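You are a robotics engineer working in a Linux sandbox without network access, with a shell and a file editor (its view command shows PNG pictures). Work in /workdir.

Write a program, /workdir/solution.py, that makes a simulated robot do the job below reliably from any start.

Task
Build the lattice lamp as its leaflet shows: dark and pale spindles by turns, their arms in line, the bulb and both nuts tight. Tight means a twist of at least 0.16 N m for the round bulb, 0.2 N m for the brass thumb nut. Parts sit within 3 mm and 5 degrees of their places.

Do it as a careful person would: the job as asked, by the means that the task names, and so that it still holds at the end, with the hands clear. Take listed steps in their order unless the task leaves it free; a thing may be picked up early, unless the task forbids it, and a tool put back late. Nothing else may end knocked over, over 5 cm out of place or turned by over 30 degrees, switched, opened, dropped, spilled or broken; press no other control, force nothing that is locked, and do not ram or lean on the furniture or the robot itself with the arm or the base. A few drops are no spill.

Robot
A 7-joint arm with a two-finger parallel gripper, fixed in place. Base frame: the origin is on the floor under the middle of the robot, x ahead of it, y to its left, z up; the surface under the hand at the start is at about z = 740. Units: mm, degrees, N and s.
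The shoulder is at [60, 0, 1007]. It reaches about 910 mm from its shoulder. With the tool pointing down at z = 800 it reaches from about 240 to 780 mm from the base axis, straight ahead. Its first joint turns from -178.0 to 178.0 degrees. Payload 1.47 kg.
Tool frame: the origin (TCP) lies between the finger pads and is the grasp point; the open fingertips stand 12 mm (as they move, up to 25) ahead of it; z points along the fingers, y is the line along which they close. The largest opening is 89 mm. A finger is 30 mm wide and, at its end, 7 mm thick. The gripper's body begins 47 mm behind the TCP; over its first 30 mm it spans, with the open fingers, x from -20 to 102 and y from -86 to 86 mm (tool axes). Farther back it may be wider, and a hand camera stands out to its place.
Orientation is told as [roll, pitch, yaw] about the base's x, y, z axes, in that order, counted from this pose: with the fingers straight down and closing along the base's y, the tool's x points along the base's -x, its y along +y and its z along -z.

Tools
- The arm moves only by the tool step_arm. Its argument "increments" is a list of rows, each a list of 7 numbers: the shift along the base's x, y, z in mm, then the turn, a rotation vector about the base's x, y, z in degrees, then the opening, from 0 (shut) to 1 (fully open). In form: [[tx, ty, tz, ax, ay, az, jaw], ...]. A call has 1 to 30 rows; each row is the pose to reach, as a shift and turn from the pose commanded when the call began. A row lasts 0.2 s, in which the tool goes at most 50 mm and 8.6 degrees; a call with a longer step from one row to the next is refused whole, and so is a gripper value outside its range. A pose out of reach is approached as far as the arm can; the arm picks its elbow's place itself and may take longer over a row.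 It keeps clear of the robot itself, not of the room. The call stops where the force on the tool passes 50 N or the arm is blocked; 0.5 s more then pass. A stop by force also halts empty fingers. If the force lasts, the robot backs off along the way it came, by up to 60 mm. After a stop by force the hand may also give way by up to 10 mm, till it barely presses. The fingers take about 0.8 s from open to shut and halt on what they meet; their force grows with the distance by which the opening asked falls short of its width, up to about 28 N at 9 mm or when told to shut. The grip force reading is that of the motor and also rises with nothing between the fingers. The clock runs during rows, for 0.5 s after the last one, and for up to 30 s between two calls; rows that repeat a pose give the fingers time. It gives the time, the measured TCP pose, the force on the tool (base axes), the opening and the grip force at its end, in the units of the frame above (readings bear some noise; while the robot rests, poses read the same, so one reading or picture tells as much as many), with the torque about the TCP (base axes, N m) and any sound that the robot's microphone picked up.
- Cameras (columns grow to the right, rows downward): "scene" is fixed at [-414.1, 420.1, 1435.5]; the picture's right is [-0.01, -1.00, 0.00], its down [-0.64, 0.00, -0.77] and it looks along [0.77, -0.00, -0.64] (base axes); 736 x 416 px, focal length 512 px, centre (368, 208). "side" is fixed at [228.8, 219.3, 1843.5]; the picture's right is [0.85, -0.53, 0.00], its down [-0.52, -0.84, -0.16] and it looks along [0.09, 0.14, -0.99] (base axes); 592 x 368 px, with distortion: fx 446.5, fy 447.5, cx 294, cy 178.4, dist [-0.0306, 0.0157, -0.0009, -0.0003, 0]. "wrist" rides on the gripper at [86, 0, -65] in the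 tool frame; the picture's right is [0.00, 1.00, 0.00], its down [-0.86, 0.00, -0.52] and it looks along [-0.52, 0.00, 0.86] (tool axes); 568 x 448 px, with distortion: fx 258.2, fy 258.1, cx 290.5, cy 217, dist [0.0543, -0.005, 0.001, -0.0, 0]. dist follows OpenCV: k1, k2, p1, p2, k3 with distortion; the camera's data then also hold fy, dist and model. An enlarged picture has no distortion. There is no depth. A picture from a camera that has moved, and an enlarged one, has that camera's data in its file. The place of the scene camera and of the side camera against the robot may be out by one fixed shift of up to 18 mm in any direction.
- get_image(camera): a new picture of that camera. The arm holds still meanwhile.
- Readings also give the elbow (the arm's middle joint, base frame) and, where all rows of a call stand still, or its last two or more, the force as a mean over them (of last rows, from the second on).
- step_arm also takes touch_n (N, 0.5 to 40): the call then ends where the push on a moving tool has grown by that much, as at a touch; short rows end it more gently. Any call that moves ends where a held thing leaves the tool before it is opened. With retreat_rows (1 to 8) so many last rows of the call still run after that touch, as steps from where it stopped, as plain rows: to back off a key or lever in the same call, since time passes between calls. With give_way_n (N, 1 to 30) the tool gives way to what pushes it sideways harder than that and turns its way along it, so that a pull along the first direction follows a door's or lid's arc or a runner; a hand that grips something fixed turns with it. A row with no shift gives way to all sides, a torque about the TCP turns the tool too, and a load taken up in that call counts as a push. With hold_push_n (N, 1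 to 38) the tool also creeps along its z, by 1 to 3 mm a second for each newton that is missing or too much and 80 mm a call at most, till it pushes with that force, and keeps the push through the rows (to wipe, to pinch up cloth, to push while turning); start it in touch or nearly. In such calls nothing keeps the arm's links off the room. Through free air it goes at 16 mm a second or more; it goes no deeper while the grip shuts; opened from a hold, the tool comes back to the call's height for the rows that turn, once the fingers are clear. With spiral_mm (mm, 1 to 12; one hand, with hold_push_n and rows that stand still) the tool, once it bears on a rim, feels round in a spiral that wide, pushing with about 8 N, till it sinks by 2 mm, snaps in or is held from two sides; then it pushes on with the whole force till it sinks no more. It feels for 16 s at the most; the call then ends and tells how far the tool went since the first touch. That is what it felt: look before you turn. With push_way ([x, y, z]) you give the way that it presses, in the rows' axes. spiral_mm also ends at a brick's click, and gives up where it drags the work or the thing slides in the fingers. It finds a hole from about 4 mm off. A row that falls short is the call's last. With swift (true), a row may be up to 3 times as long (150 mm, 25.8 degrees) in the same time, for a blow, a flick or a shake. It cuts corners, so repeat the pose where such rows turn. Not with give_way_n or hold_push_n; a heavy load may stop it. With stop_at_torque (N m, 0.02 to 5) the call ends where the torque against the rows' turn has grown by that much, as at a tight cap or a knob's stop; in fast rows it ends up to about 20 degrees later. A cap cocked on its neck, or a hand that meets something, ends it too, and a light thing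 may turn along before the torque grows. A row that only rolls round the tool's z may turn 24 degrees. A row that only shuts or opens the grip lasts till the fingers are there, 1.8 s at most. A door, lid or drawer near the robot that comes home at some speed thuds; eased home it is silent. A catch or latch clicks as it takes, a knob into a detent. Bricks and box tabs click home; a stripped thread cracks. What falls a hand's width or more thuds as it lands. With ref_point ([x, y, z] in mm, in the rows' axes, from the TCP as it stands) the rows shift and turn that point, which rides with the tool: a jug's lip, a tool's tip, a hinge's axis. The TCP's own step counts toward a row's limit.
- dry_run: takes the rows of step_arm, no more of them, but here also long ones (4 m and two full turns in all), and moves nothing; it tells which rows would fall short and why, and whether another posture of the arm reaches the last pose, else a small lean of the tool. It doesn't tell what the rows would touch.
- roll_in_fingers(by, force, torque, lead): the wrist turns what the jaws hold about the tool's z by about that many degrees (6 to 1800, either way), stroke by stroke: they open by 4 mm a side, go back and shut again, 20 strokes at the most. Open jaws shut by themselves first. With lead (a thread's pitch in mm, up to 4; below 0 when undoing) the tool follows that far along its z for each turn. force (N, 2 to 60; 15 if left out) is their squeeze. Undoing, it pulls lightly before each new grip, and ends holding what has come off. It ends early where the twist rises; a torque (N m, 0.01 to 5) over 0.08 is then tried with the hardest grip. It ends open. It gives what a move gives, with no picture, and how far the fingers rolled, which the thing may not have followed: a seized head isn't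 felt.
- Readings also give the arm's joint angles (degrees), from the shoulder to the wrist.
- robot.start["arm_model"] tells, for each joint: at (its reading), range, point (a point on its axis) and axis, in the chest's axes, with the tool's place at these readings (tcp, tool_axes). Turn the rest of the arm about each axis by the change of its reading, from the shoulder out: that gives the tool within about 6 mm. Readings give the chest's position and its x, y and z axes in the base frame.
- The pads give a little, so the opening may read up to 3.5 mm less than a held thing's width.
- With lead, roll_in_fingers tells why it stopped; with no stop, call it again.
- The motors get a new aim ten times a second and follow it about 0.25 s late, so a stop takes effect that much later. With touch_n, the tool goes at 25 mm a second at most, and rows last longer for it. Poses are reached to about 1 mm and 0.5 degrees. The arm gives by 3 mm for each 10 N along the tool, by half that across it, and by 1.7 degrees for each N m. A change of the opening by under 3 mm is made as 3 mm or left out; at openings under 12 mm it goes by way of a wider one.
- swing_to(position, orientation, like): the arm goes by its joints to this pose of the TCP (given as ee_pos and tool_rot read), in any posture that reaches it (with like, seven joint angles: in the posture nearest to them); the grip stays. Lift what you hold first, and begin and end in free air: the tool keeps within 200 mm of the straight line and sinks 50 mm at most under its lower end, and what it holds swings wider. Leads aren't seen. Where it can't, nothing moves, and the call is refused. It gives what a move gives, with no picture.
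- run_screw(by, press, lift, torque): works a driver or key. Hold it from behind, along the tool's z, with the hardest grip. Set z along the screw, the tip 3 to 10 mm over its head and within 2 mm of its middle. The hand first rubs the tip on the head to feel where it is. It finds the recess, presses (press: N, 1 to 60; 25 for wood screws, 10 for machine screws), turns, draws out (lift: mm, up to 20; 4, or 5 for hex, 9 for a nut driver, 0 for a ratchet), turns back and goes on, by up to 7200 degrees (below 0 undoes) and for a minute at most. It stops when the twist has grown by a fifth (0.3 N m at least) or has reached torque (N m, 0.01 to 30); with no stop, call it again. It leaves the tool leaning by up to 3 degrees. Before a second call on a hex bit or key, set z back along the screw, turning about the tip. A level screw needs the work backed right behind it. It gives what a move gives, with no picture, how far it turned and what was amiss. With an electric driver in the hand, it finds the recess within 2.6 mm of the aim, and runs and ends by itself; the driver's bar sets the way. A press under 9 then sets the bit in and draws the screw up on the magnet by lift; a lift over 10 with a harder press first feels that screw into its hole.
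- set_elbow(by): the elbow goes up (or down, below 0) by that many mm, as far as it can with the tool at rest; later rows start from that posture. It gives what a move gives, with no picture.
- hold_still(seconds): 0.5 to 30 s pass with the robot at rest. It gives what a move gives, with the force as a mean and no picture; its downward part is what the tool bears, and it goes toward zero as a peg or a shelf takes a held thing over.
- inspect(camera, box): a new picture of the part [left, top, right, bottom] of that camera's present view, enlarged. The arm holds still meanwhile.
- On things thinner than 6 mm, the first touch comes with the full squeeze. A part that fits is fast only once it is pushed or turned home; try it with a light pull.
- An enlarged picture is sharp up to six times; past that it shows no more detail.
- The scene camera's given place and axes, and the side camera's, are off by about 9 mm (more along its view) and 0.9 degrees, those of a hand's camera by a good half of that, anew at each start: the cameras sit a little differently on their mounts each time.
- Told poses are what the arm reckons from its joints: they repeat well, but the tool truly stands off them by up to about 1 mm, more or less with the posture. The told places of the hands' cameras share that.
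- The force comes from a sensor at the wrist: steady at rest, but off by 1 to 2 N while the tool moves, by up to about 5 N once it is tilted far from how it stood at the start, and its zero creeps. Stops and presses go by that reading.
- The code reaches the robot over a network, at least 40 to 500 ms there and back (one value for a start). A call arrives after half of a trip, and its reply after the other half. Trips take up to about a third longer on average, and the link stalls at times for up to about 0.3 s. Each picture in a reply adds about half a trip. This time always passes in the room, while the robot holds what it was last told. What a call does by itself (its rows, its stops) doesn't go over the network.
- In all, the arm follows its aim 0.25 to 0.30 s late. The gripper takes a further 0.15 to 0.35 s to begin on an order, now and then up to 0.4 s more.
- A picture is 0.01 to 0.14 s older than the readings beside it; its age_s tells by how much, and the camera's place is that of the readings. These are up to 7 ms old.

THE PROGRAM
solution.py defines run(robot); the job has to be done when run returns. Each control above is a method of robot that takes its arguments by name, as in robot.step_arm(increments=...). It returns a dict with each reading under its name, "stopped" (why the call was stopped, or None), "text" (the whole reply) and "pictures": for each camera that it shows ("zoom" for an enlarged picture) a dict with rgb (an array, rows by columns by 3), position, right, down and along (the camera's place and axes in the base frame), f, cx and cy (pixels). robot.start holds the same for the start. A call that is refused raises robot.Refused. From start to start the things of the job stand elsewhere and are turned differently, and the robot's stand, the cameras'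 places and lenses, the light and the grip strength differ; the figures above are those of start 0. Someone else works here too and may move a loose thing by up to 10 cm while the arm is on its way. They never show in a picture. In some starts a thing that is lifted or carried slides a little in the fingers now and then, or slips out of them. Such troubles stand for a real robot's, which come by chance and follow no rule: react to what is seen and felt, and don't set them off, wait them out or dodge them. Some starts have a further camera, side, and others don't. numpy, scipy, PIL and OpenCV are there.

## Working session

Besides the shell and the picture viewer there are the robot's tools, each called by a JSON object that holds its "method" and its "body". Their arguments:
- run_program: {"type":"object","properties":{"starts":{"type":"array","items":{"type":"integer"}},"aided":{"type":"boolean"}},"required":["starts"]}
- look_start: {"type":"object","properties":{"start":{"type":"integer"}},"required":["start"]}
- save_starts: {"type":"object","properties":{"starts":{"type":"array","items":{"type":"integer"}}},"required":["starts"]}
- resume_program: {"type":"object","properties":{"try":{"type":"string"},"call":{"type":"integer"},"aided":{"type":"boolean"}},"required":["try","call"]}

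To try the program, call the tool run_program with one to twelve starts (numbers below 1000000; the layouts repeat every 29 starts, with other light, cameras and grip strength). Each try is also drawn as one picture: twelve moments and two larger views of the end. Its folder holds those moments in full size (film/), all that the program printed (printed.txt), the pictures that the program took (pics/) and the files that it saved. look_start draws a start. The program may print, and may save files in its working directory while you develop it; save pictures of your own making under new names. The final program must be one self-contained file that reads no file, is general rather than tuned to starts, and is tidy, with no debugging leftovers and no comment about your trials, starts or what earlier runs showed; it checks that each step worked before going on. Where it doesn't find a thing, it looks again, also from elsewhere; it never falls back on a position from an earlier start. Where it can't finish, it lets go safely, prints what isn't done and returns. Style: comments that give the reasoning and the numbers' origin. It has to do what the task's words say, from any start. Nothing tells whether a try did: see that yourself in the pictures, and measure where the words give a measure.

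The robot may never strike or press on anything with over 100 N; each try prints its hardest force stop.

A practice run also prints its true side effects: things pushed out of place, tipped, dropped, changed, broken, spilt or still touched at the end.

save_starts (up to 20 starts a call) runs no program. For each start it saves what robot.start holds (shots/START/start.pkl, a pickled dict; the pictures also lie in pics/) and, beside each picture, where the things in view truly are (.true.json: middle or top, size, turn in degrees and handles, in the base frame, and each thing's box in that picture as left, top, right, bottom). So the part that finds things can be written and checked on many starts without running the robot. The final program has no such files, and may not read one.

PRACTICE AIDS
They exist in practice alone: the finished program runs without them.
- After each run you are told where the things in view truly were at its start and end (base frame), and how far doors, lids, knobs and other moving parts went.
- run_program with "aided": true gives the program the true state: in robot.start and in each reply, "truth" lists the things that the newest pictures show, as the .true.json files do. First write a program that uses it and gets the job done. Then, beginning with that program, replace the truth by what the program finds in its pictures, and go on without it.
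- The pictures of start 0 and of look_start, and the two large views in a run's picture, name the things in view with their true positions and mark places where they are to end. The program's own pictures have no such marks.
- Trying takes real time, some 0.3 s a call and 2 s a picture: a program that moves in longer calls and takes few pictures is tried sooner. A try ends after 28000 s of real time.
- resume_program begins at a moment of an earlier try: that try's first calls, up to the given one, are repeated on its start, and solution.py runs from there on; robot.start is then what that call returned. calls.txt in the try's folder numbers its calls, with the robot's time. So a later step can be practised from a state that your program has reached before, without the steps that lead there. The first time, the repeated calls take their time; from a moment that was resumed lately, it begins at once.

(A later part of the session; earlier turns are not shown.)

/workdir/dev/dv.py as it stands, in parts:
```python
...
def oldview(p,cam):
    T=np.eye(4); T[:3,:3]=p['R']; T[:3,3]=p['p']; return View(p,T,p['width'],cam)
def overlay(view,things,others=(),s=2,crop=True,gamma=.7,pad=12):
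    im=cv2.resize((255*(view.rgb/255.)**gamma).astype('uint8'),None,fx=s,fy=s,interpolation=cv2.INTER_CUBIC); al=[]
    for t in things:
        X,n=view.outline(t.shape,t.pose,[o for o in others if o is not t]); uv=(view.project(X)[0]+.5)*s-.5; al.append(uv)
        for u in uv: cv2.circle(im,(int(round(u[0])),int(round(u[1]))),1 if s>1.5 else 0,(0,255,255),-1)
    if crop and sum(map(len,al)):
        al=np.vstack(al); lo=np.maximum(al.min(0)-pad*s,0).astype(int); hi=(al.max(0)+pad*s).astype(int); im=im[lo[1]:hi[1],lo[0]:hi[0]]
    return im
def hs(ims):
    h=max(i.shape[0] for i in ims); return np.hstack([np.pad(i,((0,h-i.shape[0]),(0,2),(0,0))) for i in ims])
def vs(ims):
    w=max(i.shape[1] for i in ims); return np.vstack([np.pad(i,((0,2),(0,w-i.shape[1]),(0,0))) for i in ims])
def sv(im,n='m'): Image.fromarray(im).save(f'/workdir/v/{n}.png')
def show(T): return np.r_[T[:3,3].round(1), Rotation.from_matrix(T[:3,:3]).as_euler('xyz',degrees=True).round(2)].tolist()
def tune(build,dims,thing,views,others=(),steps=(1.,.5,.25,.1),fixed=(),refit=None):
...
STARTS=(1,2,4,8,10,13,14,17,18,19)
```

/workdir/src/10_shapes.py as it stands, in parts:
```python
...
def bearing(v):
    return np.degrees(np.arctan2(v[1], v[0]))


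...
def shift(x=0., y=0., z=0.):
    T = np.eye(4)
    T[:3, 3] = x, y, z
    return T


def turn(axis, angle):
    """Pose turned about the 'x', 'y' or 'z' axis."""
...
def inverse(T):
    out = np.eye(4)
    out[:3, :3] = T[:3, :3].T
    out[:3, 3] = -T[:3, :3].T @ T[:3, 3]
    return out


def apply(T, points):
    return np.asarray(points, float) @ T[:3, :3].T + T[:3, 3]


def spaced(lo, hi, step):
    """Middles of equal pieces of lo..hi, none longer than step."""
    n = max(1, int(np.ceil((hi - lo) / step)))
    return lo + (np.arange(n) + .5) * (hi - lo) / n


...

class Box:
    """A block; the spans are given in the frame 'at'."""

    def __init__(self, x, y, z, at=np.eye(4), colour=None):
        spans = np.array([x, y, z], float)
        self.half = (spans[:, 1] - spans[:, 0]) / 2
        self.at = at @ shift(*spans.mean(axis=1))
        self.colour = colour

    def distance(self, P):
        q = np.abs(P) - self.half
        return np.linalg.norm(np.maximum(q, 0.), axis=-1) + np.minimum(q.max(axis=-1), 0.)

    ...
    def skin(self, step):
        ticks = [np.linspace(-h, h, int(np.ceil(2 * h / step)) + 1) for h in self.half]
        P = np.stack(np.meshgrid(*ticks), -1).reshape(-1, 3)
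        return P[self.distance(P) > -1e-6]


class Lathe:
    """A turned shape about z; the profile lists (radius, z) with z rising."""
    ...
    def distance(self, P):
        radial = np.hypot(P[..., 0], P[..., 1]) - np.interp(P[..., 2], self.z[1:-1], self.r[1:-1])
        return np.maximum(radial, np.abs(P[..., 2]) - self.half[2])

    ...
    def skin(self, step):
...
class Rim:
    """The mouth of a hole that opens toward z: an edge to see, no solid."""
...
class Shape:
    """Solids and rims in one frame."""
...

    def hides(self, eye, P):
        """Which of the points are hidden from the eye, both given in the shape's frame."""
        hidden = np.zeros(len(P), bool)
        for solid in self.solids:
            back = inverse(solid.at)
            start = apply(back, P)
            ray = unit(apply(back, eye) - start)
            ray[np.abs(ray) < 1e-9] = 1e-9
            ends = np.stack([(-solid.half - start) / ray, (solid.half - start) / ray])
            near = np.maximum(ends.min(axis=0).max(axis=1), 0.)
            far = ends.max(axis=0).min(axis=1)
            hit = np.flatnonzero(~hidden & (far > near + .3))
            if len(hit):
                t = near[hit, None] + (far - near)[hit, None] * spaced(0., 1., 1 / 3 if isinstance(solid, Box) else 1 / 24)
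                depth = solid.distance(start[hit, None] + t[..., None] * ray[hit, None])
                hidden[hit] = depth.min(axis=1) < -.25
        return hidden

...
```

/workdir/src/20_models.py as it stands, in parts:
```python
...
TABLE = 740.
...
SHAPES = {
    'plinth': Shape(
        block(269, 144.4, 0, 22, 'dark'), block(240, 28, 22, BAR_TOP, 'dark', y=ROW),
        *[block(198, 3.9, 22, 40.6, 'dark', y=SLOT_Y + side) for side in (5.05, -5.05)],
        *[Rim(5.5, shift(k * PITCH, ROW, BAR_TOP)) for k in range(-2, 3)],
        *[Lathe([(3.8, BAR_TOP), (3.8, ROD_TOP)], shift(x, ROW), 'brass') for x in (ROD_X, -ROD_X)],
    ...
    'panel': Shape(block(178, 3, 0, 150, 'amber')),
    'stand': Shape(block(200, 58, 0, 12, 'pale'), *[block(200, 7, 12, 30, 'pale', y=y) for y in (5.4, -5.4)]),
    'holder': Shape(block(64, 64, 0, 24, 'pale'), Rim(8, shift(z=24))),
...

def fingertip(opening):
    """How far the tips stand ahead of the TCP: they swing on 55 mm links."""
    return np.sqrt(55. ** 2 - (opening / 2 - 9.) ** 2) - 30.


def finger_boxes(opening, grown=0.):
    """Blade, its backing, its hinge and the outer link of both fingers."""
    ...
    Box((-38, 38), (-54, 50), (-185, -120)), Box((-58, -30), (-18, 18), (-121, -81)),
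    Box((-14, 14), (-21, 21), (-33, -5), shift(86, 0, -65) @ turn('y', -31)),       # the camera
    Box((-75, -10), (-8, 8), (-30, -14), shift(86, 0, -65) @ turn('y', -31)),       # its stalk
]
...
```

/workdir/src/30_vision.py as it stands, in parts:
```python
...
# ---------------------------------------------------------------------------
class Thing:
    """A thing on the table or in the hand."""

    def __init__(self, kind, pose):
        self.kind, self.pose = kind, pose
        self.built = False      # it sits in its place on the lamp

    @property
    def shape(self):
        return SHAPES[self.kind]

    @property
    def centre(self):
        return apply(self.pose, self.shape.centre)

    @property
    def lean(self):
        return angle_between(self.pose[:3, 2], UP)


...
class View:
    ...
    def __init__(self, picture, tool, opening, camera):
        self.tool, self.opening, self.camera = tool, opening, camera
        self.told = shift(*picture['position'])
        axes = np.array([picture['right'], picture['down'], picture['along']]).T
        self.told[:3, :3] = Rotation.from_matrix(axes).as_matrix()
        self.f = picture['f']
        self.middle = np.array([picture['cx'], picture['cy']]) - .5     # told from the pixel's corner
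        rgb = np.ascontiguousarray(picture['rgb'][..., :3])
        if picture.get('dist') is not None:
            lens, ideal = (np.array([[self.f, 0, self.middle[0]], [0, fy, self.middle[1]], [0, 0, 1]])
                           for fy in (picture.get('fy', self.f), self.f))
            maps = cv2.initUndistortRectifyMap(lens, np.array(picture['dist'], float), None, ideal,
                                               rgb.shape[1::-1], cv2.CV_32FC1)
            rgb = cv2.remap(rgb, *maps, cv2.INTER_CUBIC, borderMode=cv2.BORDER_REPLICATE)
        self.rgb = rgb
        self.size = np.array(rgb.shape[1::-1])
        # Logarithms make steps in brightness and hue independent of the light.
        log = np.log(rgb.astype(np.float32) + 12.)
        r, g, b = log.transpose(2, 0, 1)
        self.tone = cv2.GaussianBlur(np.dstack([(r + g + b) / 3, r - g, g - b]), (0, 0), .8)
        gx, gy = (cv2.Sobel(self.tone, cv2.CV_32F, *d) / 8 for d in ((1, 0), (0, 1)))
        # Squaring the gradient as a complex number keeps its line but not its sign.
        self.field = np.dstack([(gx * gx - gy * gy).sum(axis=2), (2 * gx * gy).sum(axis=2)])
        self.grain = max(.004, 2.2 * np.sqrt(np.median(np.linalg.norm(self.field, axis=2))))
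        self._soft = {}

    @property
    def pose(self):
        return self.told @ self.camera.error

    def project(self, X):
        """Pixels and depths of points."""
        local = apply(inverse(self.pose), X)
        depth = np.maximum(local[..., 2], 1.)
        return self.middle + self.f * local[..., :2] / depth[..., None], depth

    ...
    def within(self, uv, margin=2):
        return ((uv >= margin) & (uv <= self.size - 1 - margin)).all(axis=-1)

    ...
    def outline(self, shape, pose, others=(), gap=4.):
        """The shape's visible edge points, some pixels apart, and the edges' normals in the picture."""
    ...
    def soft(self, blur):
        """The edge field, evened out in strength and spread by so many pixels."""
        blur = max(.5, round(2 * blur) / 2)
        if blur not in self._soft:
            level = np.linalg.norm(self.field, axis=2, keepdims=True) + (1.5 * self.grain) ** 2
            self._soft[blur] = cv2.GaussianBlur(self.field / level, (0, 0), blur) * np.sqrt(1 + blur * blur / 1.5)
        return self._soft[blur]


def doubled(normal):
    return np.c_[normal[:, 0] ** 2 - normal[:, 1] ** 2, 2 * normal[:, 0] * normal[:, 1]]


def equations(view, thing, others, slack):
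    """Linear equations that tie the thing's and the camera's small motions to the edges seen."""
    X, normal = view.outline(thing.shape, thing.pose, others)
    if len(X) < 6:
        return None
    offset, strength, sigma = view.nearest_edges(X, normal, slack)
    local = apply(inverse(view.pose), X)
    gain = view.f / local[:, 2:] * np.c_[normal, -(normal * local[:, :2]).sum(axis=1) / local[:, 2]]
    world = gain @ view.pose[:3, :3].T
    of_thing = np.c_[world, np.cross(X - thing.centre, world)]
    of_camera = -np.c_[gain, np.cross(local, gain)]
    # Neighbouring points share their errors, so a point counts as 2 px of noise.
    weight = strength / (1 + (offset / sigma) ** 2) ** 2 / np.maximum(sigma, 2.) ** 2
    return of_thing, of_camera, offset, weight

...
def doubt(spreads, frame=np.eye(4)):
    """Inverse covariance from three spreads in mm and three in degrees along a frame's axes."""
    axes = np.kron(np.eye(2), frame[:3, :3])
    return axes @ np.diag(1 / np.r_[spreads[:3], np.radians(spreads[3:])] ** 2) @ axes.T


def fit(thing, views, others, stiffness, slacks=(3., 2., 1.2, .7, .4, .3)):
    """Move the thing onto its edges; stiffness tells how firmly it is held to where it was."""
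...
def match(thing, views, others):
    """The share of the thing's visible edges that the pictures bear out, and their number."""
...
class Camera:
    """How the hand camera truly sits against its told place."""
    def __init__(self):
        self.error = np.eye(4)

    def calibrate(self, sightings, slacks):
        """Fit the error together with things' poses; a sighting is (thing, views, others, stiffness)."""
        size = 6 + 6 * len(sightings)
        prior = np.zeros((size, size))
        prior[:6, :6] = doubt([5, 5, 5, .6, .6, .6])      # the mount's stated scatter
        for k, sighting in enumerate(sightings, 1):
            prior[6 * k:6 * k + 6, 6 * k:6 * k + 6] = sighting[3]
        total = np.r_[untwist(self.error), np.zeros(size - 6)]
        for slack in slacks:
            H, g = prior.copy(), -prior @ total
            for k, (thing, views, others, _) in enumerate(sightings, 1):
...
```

View /workdir/v/m.png

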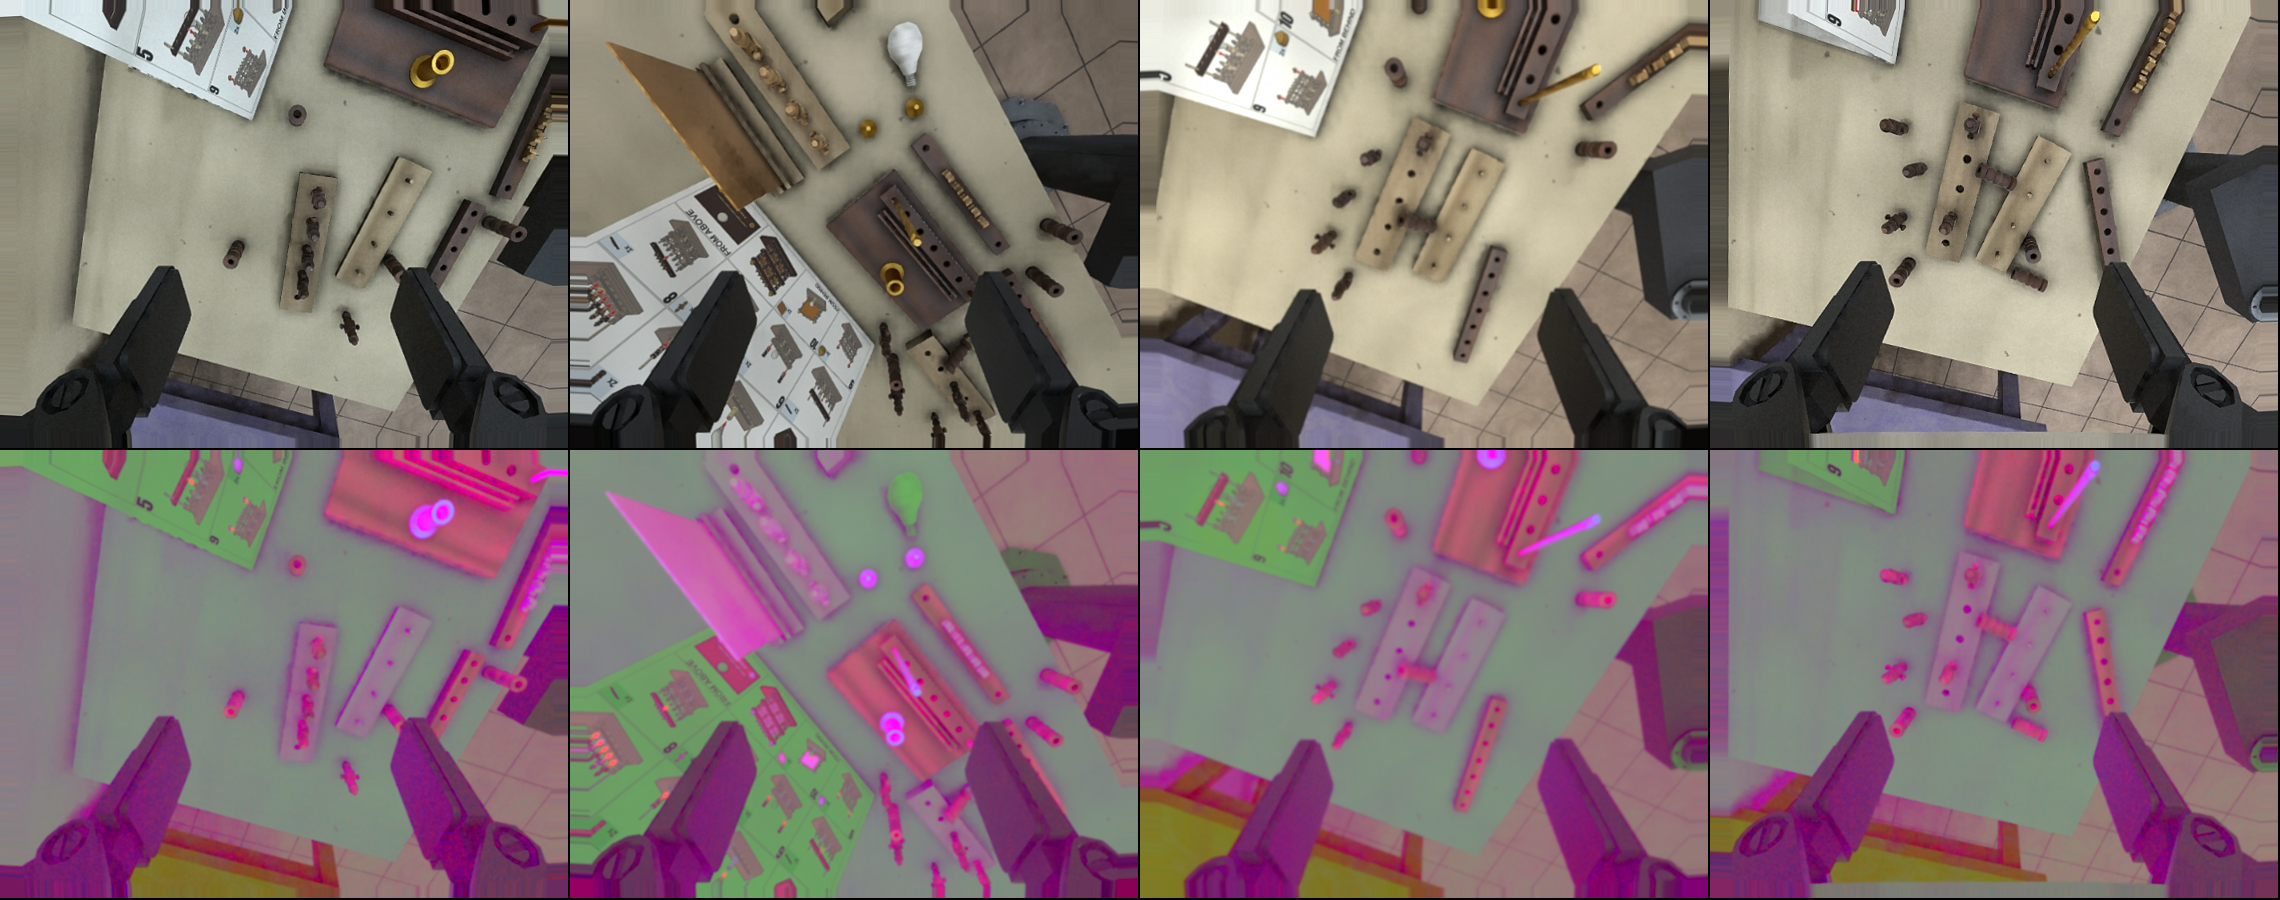

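```bash
cd /workdir && python3 - <<'E'
import re
s=open('src/30_vision.py').read()
s=s.replace("""        rgb = np.ascontiguousarray(picture['rgb'][..., :3])
        if picture""","""        rgb = np.ascontiguousarray(picture['rgb'][..., :3])
        self.size = np.array(rgb.shape[1::-1])
        self.low, self.high = np.zeros(2), self.size - 1.       # corners of the part that holds picture
        if picture""")
s=s.replace("""            rgb = cv2.remap(rgb, *maps, cv2.INTER_CUBIC, borderMode=cv2.BORDER_REPLICATE)
        self.rgb = rgb
        self.size = np.array(rgb.shape[1::-1])
""","""            rgb = cv2.remap(rgb, *maps, cv2.INTER_CUBIC, borderMode=cv2.BORDER_REPLICATE)
            for k in (0, 1):
                filled = np.flatnonzero(((maps[k] >= 0) & (maps[k] <= self.high[k])).all(axis=k))
                self.low[k], self.high[k] = filled[0], filled[-1]
        self.rgb = rgb
""")
s=s.replace("return ((uv >= margin) & (uv <= self.size - 1 - margin)).all(axis=-1)","return ((uv >= self.low + margin) & (uv <= self.high - margin)).all(axis=-1)")
s=s.replace("""        self._soft = {}
""","""        self._soft, self._colours = {}, None
""")
s=s.replace("""        return self._soft[blur]
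""","""        return self._soft[blur]

    def colour(self, name):
        \"\"\"For each pixel the chance that it shows this material.\"\"\"
        if self._colours is None:
            tone = self.tone - self.camera.table_tone
            odds = {key: np.exp(-.5 * (((tone - np.float32(mean)) / np.float32(spread)) ** 2).sum(axis=2))
                    for key, (mean, spread) in TONES.items()}
            total = sum(odds.values()) + .005
            self._colours = {key: (value / total)[..., None] for key, value in odds.items()}
        return self._colours[name]

    def unhidden(self):
        \"\"\"1 for the pixels that show the room, 0 for the fingers and the empty border.\"\"\"
        mask = np.zeros(self.rgb.shape[:2], np.float32)
        mask[int(self.low[1]):int(self.high[1]), int(self.low[0]):int(self.high[0])] = 1
        for box in finger_boxes(self.opening, 3.):
            corners = self.project(apply(self.tool @ box.at, box.skin(999.)))[0]
            cv2.fillConvexPoly(mask, cv2.convexHull(corners.astype(np.int32)), 0)
        return mask
""")
s=s.replace("""        self.error = np.eye(4)

""","""        self.error = np.eye(4)
        self.table_tone = np.array([5.05, .03, .12], np.float32)    # the beige top in average light

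    def balance(self, views):
        \"\"\"Take the table's tone in this light: the commonest one near the usual.\"\"\"
        tones = np.vstack([view.tone[::6, ::6].reshape(-1, 3) for view in views])
        for width in (1.6, 1.3, 1., .8, .7, .7):
            near = (np.abs(tones - self.table_tone) < width * np.array([.3, .04, .05])).all(axis=1)
            if near.any():
                self.table_tone = np.median(tones[near], axis=0)

""")
s=s.replace("""class Thing:
""","""# Mean and spread of each material's log brightness, red over green and green over blue,
# counted from those of the table top.
TONES = {'table': ((-.1, 0, 0), (.35, .025, .035)), 'floor': ((-.3, .08, -.04), (.15, .025, .025)),
         'dark': ((-1., .12, -.04), (.45, .05, .06)), 'beech': ((-.3, .08, .09), (.35, .03, .04)),
         'pale': ((-.45, .16, .2), (.35, .04, .06)), 'amber': ((-.55, .25, .42), (.3, .06, .13)),
         'brass': ((-.7, .25, .85), (.55, .13, .22)), 'white': ((0, -.04, -.14), (.35, .035, .045))}


class Thing:
""")
open('src/30_vision.py','w').write(s)
s=open('src/20_models.py').read()
s=s.replace("Box((-14, 14), (-21, 21), (-33, -5)","Box((-14, 14), (-15, 15), (-33, -5)").replace("(-75, -10), (-8, 8)","(-75, -10), (-7, 7)")
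a=s.index("    'stand':"); b=s.index("def fingertip")
s=s[:a]+s[a:b].replace("'pale'","'beech'").replace("}\n","    'leaflet': Shape(Box((-210, 210), (0, 4), (0, 297), turn('x', -25), 'white')),\n}\n")+s[b:]
open('src/20_models.py','w').write(s)
s=open('src/10_shapes.py').read()
s=s.replace("""    def hides(self, eye, P):""","""    @functools.cached_property
    def probes(self):
        \"\"\"A few points well inside each material, and some just outside the main one's sides.\"\"\"
        step = np.clip(self.radius / 8, 4., 30.)
        inside = {}
        for solid in self.solids:
            core = np.maximum(solid.half - 5., 0.) * ([0, 0, 1] if isinstance(solid, Lathe) else 1)
            P = np.stack(np.meshgrid(*[spaced(-h, h, step) for h in core]), -1).reshape(-1, 3)
            inside.setdefault(solid.colour, []).append(apply(solid.at, P))
        main = self.solids[0]
        around = np.vstack([self.skin + 6 * way for way in np.r_[np.eye(3), -np.eye(3)]])
        around = around[(self.distance(around) > 5.5) & (main.distance(apply(inverse(main.at), around)) < 7)]
        return {colour: thinned(np.vstack(P), step) for colour, P in inside.items()}, thinned(around, 2 * step)

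    def hides(self, eye, P):""")
s=s.replace("""class Box:
""","""def thinned(P, step):
    \"\"\"One of the points from each cube of this size.\"\"\"
    return P[np.unique(np.round(P / step), axis=0, return_index=True)[1]]


class Box:
""")
open('src/10_shapes.py','w').write(s)
E
cat > src/40_search.py <<'E'


# ---------------------------------------------------------------------------
# Finding things: colours that agree across many pictures give guesses, edges decide.
# ---------------------------------------------------------------------------
class Mosaic:
    """The pictures' colours, projected onto level planes and averaged."""
    CELL = 3.

    def __init__(self, views, middle, reach):
        self.views = [(view, view.unhidden()) for view in views]
        self.corner = np.asarray(middle[:2]) - reach
        self.count = int(2 * reach / self.CELL)
        self.layers = {}

    def places(self, rows, columns):
        return self.corner + self.CELL * np.stack([columns, rows], -1)

    def layer(self, colour, height):
        """The chance of the colour in each cell at this height over the table."""
        height = 6 * round(height / 6)
        if (colour, height) not in self.layers:
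            total = np.zeros((self.count, self.count, 2), np.float32)
            for view, mask in self.views:
                back = inverse(view.pose)
                plane = np.c_[self.CELL * back[:3, :2], apply(back, [*self.corner, TABLE + height])]
                lens = np.array([[view.f, 0, view.middle[0]], [0, view.f, view.middle[1]], [0, 0, 1]])
                # Slanting rays count less, and those near the horizon not at all.
                ys, xs = np.ogrid[:mask.shape[0], :mask.shape[1]]
                x, y = np.float32((xs - view.middle[0]) / view.f), np.float32((ys - view.middle[1]) / view.f)
                down = -view.pose[2, :3].astype(np.float32)
                weight = mask * np.maximum((down[0] * x + down[1] * y + down[2]) / np.sqrt(1 + x * x + y * y) - .35, 0)
                total += cv2.warpPerspective(np.dstack([view.colour(colour)[..., 0] * weight, weight]), lens @ plane,
                                             total.shape[:2], flags=cv2.INTER_LINEAR | cv2.WARP_INVERSE_MAP)
            self.layers[colour, height] = np.pad(total[..., 0] / (total[..., 1] + .05), 90)
        return self.layers[colour, height]

    def mean(self, colour, P):
        """For each cell, the colour's mean over points given from that cell of the table."""
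        total = np.zeros((self.count, self.count), np.float32)
        for x, y, z in P:
            row, column = 90 + round(y / self.CELL), 90 + round(x / self.CELL)
            total += self.layer(colour, z)[row:row + self.count, column:column + self.count]
        return total / len(P)

    def guesses(self, kind, attitudes, most):
        """The likeliest poses: the thing's colours are there, and its main colour is not around it."""
        inside, around = SHAPES[kind].probes
        main = SHAPES[kind].solids[0].colour
        best, which = np.zeros((self.count, self.count), np.float32), np.zeros((self.count, self.count), int)
        for k, attitude in enumerate(attitudes):
            score = sum((1. if colour == main else .4) * self.mean(colour, apply(attitude, P))
                        for colour, P in inside.items())
            score -= .8 * self.mean(main, apply(attitude, around))
            which[score > best] = k
            best = np.maximum(best, score)
        rows, columns = np.nonzero((best == ndimage.maximum_filter(best, 7)) & (best > .1))
        order = np.argsort(-best[rows, columns])[:most]
        return [(shift(*self.places(rows[k], columns[k]), TABLE) @ attitudes[which[rows[k], columns[k]]], best[rows[k], columns[k]]) for k in order]
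E
cat > dev/t5.py <<'E'
exec(open('/workdir/dev/dv.py').read())
ims=[]
for s in (1,13):
    L=pickle.load(open(f'runs/007_start{s}/log.pkl','rb')); cam=Camera(); V=[oldview(p,cam) for p in L[:20]]
    cam.error,P=pickle.load(open(f'dev/cal{s}.pkl','rb')); cam.balance(V); print(cam.table_tone)
    t0=time.time(); M=Mosaic(V,P[:3,3],620)
    for k in ('plinth','middle rail','top rail','rack','pegs','stand','holder','leaflet'):
        G=M.guesses(k,[turn('z',a) for a in range(0,360 if k in('plinth','leaflet') else 180,4)],4); out=[]
        for T,sc in G:
            t=Thing(k,T); fit(t,V,[],doubt([9,9,.3,.1,.1,4]),(6,4,3,2,1.2,.7)); out.append((t.pose[:2,3].round().tolist(),round(bearing(t.pose[:3,0])),round(float(sc),2),round(float(match(t,V,[])[0]),2)))
        print(k,len(SHAPES[k].probes[1]),[len(x) for x in SHAPES[k].probes[0].values()],out,round(time.time()-t0,1))
    ims.append(hs([(255*np.dstack([M.layer(c,h)[90:-90,90:-90] for c in cs])).astype('uint8')[::-1] for cs,h in ((('dark','beech','white'),18),(('dark','pale','brass'),12),(('dark','pale','amber'),54),(('floor','table','white'),0))]))
sv(vs(ims))
E
python3 dev/t5.py
```

```text
[5.12 0.03 0.14]
plinth 70 [82, 13] [([444.0, 312.0], 57, 0.68, 0.75), ([515.0, 266.0], -123, 0.51, 0.46), ([439.0, 275.0], 57, 0.48, 0.21), ([413.0, 292.0], 56, 0.43, 0.21)] 5.8
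middle rail 54 [15] [([411.0, 45.0], 140, 0.78, 0.44), ([135.0, 346.0], 140, 0.71, 0.46), ([488.0, 259.0], 56, 0.64, 0.26), ([507.0, 287.0], 56, 0.6, 0.28)] 6.9
top rail 54 [15, 10] [([407.0, 47.0], 140, 1.02, 0.64), ([128.0, 351.0], 140, 0.71, 0.34), ([488.0, 260.0], 56, 0.59, 0.22), ([369.0, 335.0], 56, 0.56, 0.16)] 10.0
rack 54 [45] [([186.0, 550.0], 142, 0.53, 0.25), ([597.0, 118.0], 133, 0.44, 0.3), ([613.0, 99.0], 137, 0.41, 0.26), ([654.0, 195.0], 144, 0.37, 0.22)] 11.2
pegs 54 [49] [([185.0, 557.0], 139, 0.5, 0.26), ([599.0, 118.0], 130, 0.34, 0.26), ([619.0, 89.0], 136, 0.34, 0.24), ([629.0, 106.0], 137, 0.33, 0.2)] 12.6
stand 45 [60] [([168.0, 561.0], 138, 0.53, 0.33), ([198.0, 534.0], 138, 0.52, 0.34), ([591.0, 140.0], 137, 0.4, 0.23), ([635.0, 101.0], 136, 0.36, 0.19)] 13.7
holder 170 [243] [([582.0, -13.0], 45, 0.56, 0.38), ([120.0, 603.0], 45, 0.54, 0.36), ([539.0, 178.0], 44, 0.51, 0.41), ([675.0, 44.0], 48, 0.48, 0.34)] 14.9
leaflet 37 [130] [([493.0, 536.0], -44, 0.66, 0.7), ([501.0, 521.0], -41, 0.64, 0.28), ([483.0, 529.0], -48, 0.61, 0.31), ([524.0, 507.0], -44, 0.61, 0.47)] 17.4
[5.21 0.04 0.15]
plinth 70 [82, 13] [([439.0, 370.0], -39, 0.6, 0.52), ([444.0, 391.0], -28, 0.48, 0.27), ([890.0, -150.0], -136, 0.45, 0.13), ([876.0, -165.0], -136, 0.45, 0.14)] 4.6
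middle rail 54 [15] [([25.0, 552.0], 148, 0.71, 0.36), ([332.0, 186.0], 108, 0.7, 0.3), ([495.0, 408.0], 140, 0.57, 0.18), ([470.0, 429.0], 140, 0.53, 0.18)] 5.8
top rail 54 [15, 10] [([329.0, 188.0], 108, 0.91, 0.37), ([26.0, 551.0], 147, 0.68, 0.25), ([341.0, 140.0], 104, 0.64, 0.26), ([304.0, 254.0], 111, 0.55, 0.24)] 9.0
rack 54 [45] [([198.0, 538.0], 142, 0.53, 0.21), ([258.0, 627.0], 144, 0.43, 0.17), ([720.0, 248.0], 123, 0.41, 0.2), ([599.0, 96.0], 143, 0.4, 0.21)] 10.2
pegs 54 [49] [([195.0, 542.0], 139, 0.48, 0.28), ([251.0, 641.0], 141, 0.41, 0.14), ([285.0, 619.0], 136, 0.38, 0.14), ([235.0, 508.0], 135, 0.38, 0.2)] 11.7
stand 45 [60] [([183.0, 553.0], 136, 0.5, 0.24), ([212.0, 526.0], 136, 0.5, 0.26), ([242.0, 638.0], 136, 0.45, 0.17), ([286.0, 598.0], 137, 0.39, 0.16)] 12.8
holder 170 [243] [([585.0, -12.0], 44, 0.55, 0.42), ([131.0, 595.0], 44, 0.54, 0.31), ([256.0, 476.0], 53, 0.5, 0.3), ([191.0, 680.0], 139, 0.49, 0.29)] 14.1
leaflet 37 [130] [([524.0, 526.0], -47, 0.6, 0.12), ([535.0, 545.0], -48, 0.6, 0.41), ([564.0, 543.0], -33, 0.55, 0.21), ([561.0, 506.0], -41, 0.54, 0.15)] 16.7
```

View /workdir/v/m.png

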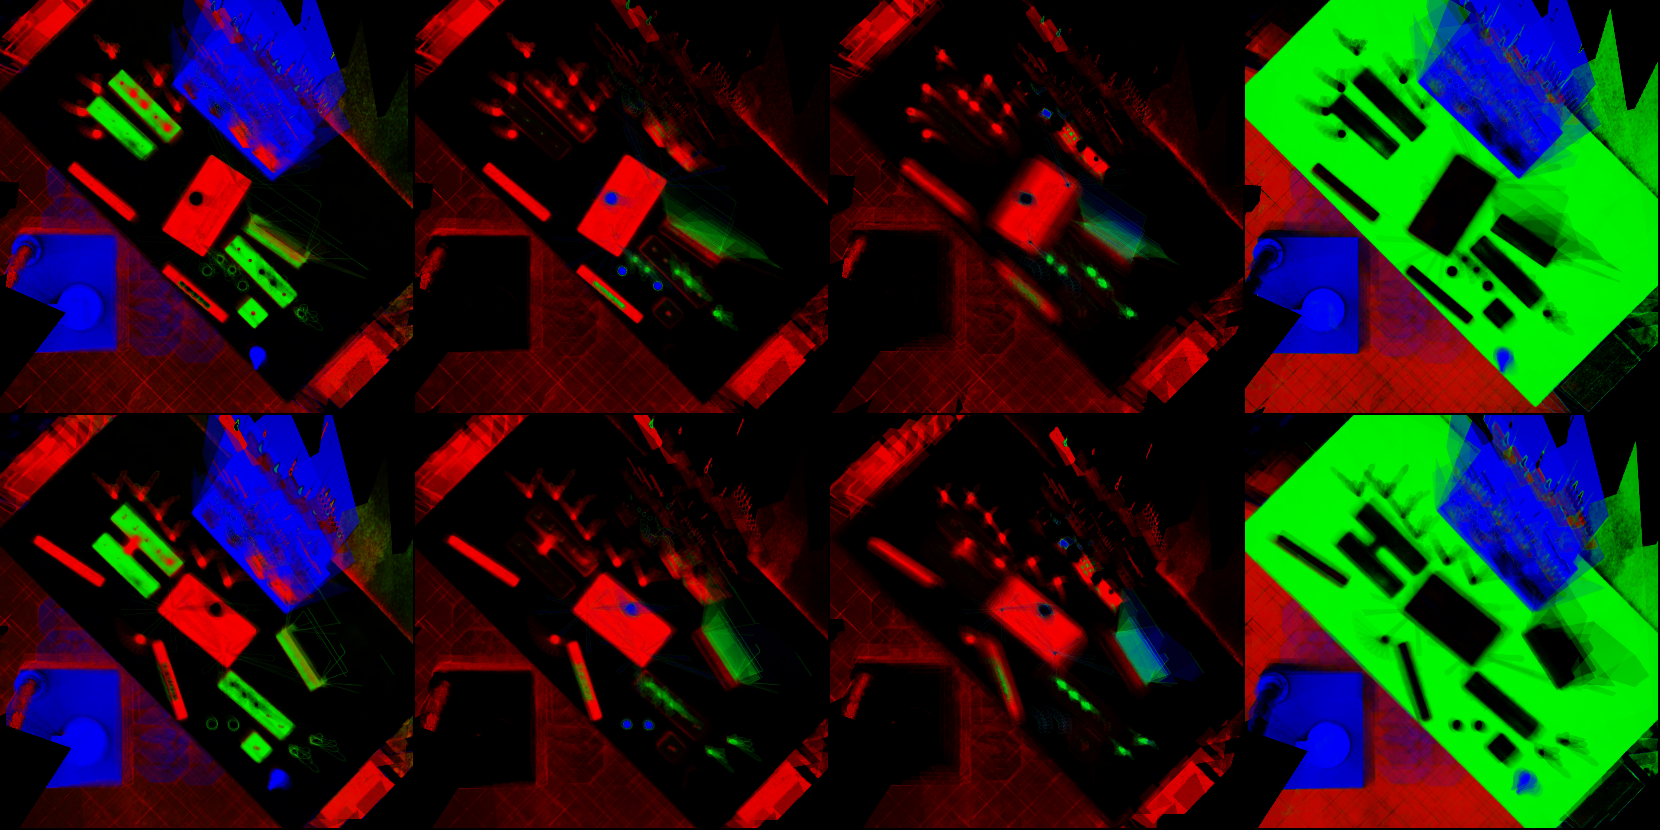

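```bash
cd /workdir && cat > dev/t6.py <<'E'
exec(open('/workdir/dev/dv.py').read())
Mosaic.CELL=1.5
for s in STARTS[:7]:
    L=pickle.load(open(f'runs/007_start{s}/log.pkl','rb')); cam=Camera(); V=[oldview(p,cam) for p in L[:20]]
    cam.error,P=pickle.load(open(f'dev/cal{s}.pkl','rb')); cam.balance(V)
    M=Mosaic(V,P[:3,3],620); im=(M.layer('beech',18)+M.layer('pale',18))[90:-90,90:-90]
    m=cv2.morphologyEx((im>.5).astype('u1'),cv2.MORPH_OPEN,np.ones((3,3)))
    out=[]
    for c in cv2.findContours(m,cv2.RETR_EXTERNAL,cv2.CHAIN_APPROX_NONE)[0]:
        if cv2.contourArea(c)>900:
            (x,y),(w,h),a=cv2.minAreaRect(c)
            if w<h: w,h,a=h,w,a+90
            out.append((M.places(y,x).round().tolist(),round(w*1.5+1.5),round(h*1.5+1.5),round(a)))
    m=(M.layer('table',0)[90:-90,90:-90]>.5).astype('u1')
    print(s,out)
E
python3 dev/t6.py
```

```text
1 [([257.0, 612.0], 252, 62, 135), ([185.0, 545.0], 230, 60, 138), ([661.0, 215.0], 207, 88, 146), ([607.0, 114.0], 253, 65, 135), ([582.0, -10.0], 75, 63, 135)]
2 [([558.0, 290.0], 252, 62, 101), ([452.0, 215.0], 229, 59, 87), ([580.0, -270.0], 203, 76, 94), ([355.0, -418.0], 74, 62, 90), ([471.0, -346.0], 253, 63, 82)]
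4 [([366.0, 495.0], 253, 63, 136), ([268.0, 395.0], 229, 63, 136), ([856.0, 89.0], 252, 107, 154), ([734.0, 12.0], 254, 66, 137)]
8 [([394.0, 468.0], 252, 63, 136), ([293.0, 423.0], 229, 64, 137), ([831.0, 40.0], 239, 102, 145), ([776.0, -21.0], 254, 69, 134), ([725.0, -152.0], 76, 63, 135)]
10 [([399.0, 524.0], 253, 63, 129), ([265.0, 464.0], 227, 62, 143), ([876.0, 122.0], 209, 71, 134), ([802.0, 18.0], 266, 71, 131), ([726.0, -81.0], 76, 62, 135)]
13 [([258.0, 612.0], 252, 63, 136), ([195.0, 535.0], 232, 62, 136), ([737.0, 268.0], 205, 98, 124), ([586.0, 115.0], 257, 65, 140), ([587.0, -11.0], 77, 63, 135)]
14 [([408.0, 546.0], 250, 65, 134), ([334.0, 468.0], 231, 61, 135), ([857.0, 182.0], 207, 108, 143), ([760.0, 47.0], 259, 74, 145)]
```

```bash
cd /workdir && cat > dev/m5.py <<'E'
exec(open('/workdir/dev/dv.py').read())
ims=[]
def load(s):
    global V,cam
    L=pickle.load(open(f'runs/007_start{s}/log.pkl','rb')); cam=Camera(); V=[oldview(p,cam) for p in L[:20]]
    cam.error,P=pickle.load(open(f'dev/cal{s}.pkl','rb'))
def do(kind,build,d,pose,st=doubt([9,9,.1,.1,.1,9]),fixed=(),steps=(3,1.5,.8,.4),s=2.,others=(),sl=(5,4,3,2,1,1)):
    SHAPES[kind]=build(**d); t=Thing(kind,pose)
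    W=sorted(V,key=lambda v:-len(v.outline(t.shape,t.pose)[0]))[:8]
    fit(t,W,others,st,sl)
    tune(build,d,t,W,others,steps=steps,fixed=fixed,refit=lambda s: fit(t,W,others,st,(s,s)))
    print(kind,{k:float(v) for k,v in d.items()},show(t.pose),match(t,W,others)); ims.extend(overlay(v,[t],others,s=s) for v in W[:1]); return t
def rack(L,W,H,p,r): return Shape(Box((-L,L),(-W,W),(0,H)),*[Rim(r,shift(k*p,0,H)) for k in range(-2,3)])
def pegs(L,W,H,p,r,h): return Shape(Box((-L,L),(-W,W),(0,H)),*[Lathe([(r,H),(r,h)],shift(k*p)) for k in (-1.5,-.5,.5,1.5)])
def holder(L,W,H,r): return Shape(Box((-L,L),(-W,W),(0,H)),Rim(r,shift(z=H)))
def leaf(L,H,a): return Shape(Box((-L,L),(0,3),(0,H),turn('x',-a)))
for s,r,p,h,l in ((1,(257,612,135),(185,545,138),(582,-10,135),(493,536,-44)),(10,(399,524,129),(265,464,143),(726,-81,135),None),(2,(558,290,101),(452,215,87),(355,-418,90),None),(13,(258,612,136),(195,535,136),(587,-11,135),(524,540,-45))):
    load(s); at=lambda q: shift(q[0],q[1],740)@turn('z',q[2])
    do('rack',rack,dict(L=125,W=30,H=20,p=48,r=6),at(r))
    do('pegs',pegs,dict(L=113,W=30,H=12,p=56,r=3,h=32),at(p))
    do('holder',holder,dict(L=36,W=30,H=20,r=8),at(h))
    if l: do('leaflet',leaf,dict(L=210,H=297,a=25),at(l),s=.8,sl=(20,15,10,8,5,3,2,1),st=doubt([30,30,.1,.1,.1,9]))
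sv(vs([hs(ims[:7]),hs(ims[7:])]))
E
python3 dev/m5.py
```

```text
rack {'L': 125.0, 'W': 29.6, 'H': 19.65, 'p': 45.35, 'r': 7.9} [256.2, 612.2, 740.2, -0.05, -0.04, 134.95] (np.float64(0.6127848673560394), 1539)
pegs {'L': 114.7, 'W': 29.25, 'H': 12.0, 'p': 57.7, 'r': 3.0, 'h': 30.3} [182.8, 547.3, 740.0, 0.02, -0.19, 138.09] (np.float64(0.6902105901370847), 1756)
holder {'L': 35.05, 'W': 30.0, 'H': 20.75, 'r': 7.05} [582.0, -10.4, 740.0, 0.05, 0.01, 134.97] (np.float64(0.7608562523780075), 678)
leaflet {'L': 210.0, 'H': 297.35, 'a': 28.0} [492.2, 536.5, 741.2, -0.67, 0.34, -43.77] (np.float64(0.7983332429388568), 937)
rack {'L': 124.6, 'W': 30.0, 'H': 24.05, 'p': 48.0, 'r': 5.25} [399.2, 521.6, 740.2, 0.02, 0.16, 128.06] (np.float64(0.529971595031474), 1306)
pegs {'L': 112.6, 'W': 29.25, 'H': 12.35, 'p': 58.25, 'r': 2.8, 'h': 33.85} [262.6, 463.3, 740.1, 0.01, -0.02, 142.84] (np.float64(0.5337284034074052), 1799)
holder {'L': 35.3, 'W': 30.0, 'H': 23.1, 'r': 7.8} [725.5, -82.8, 740.1, 0.0, -0.01, 134.08] (np.float64(0.4991921949002715), 582)
rack {'L': 124.6, 'W': 29.65, 'H': 20.0, 'p': 48.55, 'r': 8.45} [557.7, 290.5, 740.1, -0.02, 0.1, 100.78] (np.float64(0.6381817589631151), 1670)
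pegs {'L': 114.3, 'W': 29.45, 'H': 12.0, 'p': 57.9, 'r': 3.0, 'h': 30.5} [450.9, 215.8, 740.0, 0.01, 0.08, 86.25] (np.float64(0.7409992773278765), 1734)
holder {'L': 34.9, 'W': 30.0, 'H': 20.95, 'r': 7.45} [355.6, -417.9, 740.0, 0.01, 0.03, 89.99] (np.float64(0.8016172316657061), 650)
rack {'L': 125.4, 'W': 30.0, 'H': 16.8, 'p': 48.0, 'r': 4.85} [256.8, 610.3, 740.0, -0.12, 0.0, 135.14] (np.float64(0.4843005250029822), 1370)
pegs {'L': 114.9, 'W': 28.5, 'H': 12.15, 'p': 56.95, 'r': 3.55, 'h': 33.2} [192.7, 535.9, 740.1, 0.03, -0.0, 135.45] (np.float64(0.46698604832432405), 1793)
holder {'L': 34.85, 'W': 30.75, 'H': 23.7, 'r': 6.7} [586.8, -12.5, 740.0, 0.01, 0.04, 134.92] (np.float64(0.49555271218789176), 662)
leaflet {'L': 210.0, 'H': 298.9, 'a': 29.15} [535.2, 546.4, 740.8, -0.46, 0.22, -46.83] (np.float64(0.6445216230666675), 860)/workdir/src/10_shapes.py:76: RuntimeWarning: divide by zero encountered in scalar divide
  a = spaced(0., 2 * np.pi, min(step / radius, .6))
/workdir/src/10_shapes.py:140: RuntimeWarning: invalid value encountered in divide
  outward = (P[:, :2] * (eye[:2] - P[:, :2])).sum(axis=1) / self.r[i]
```

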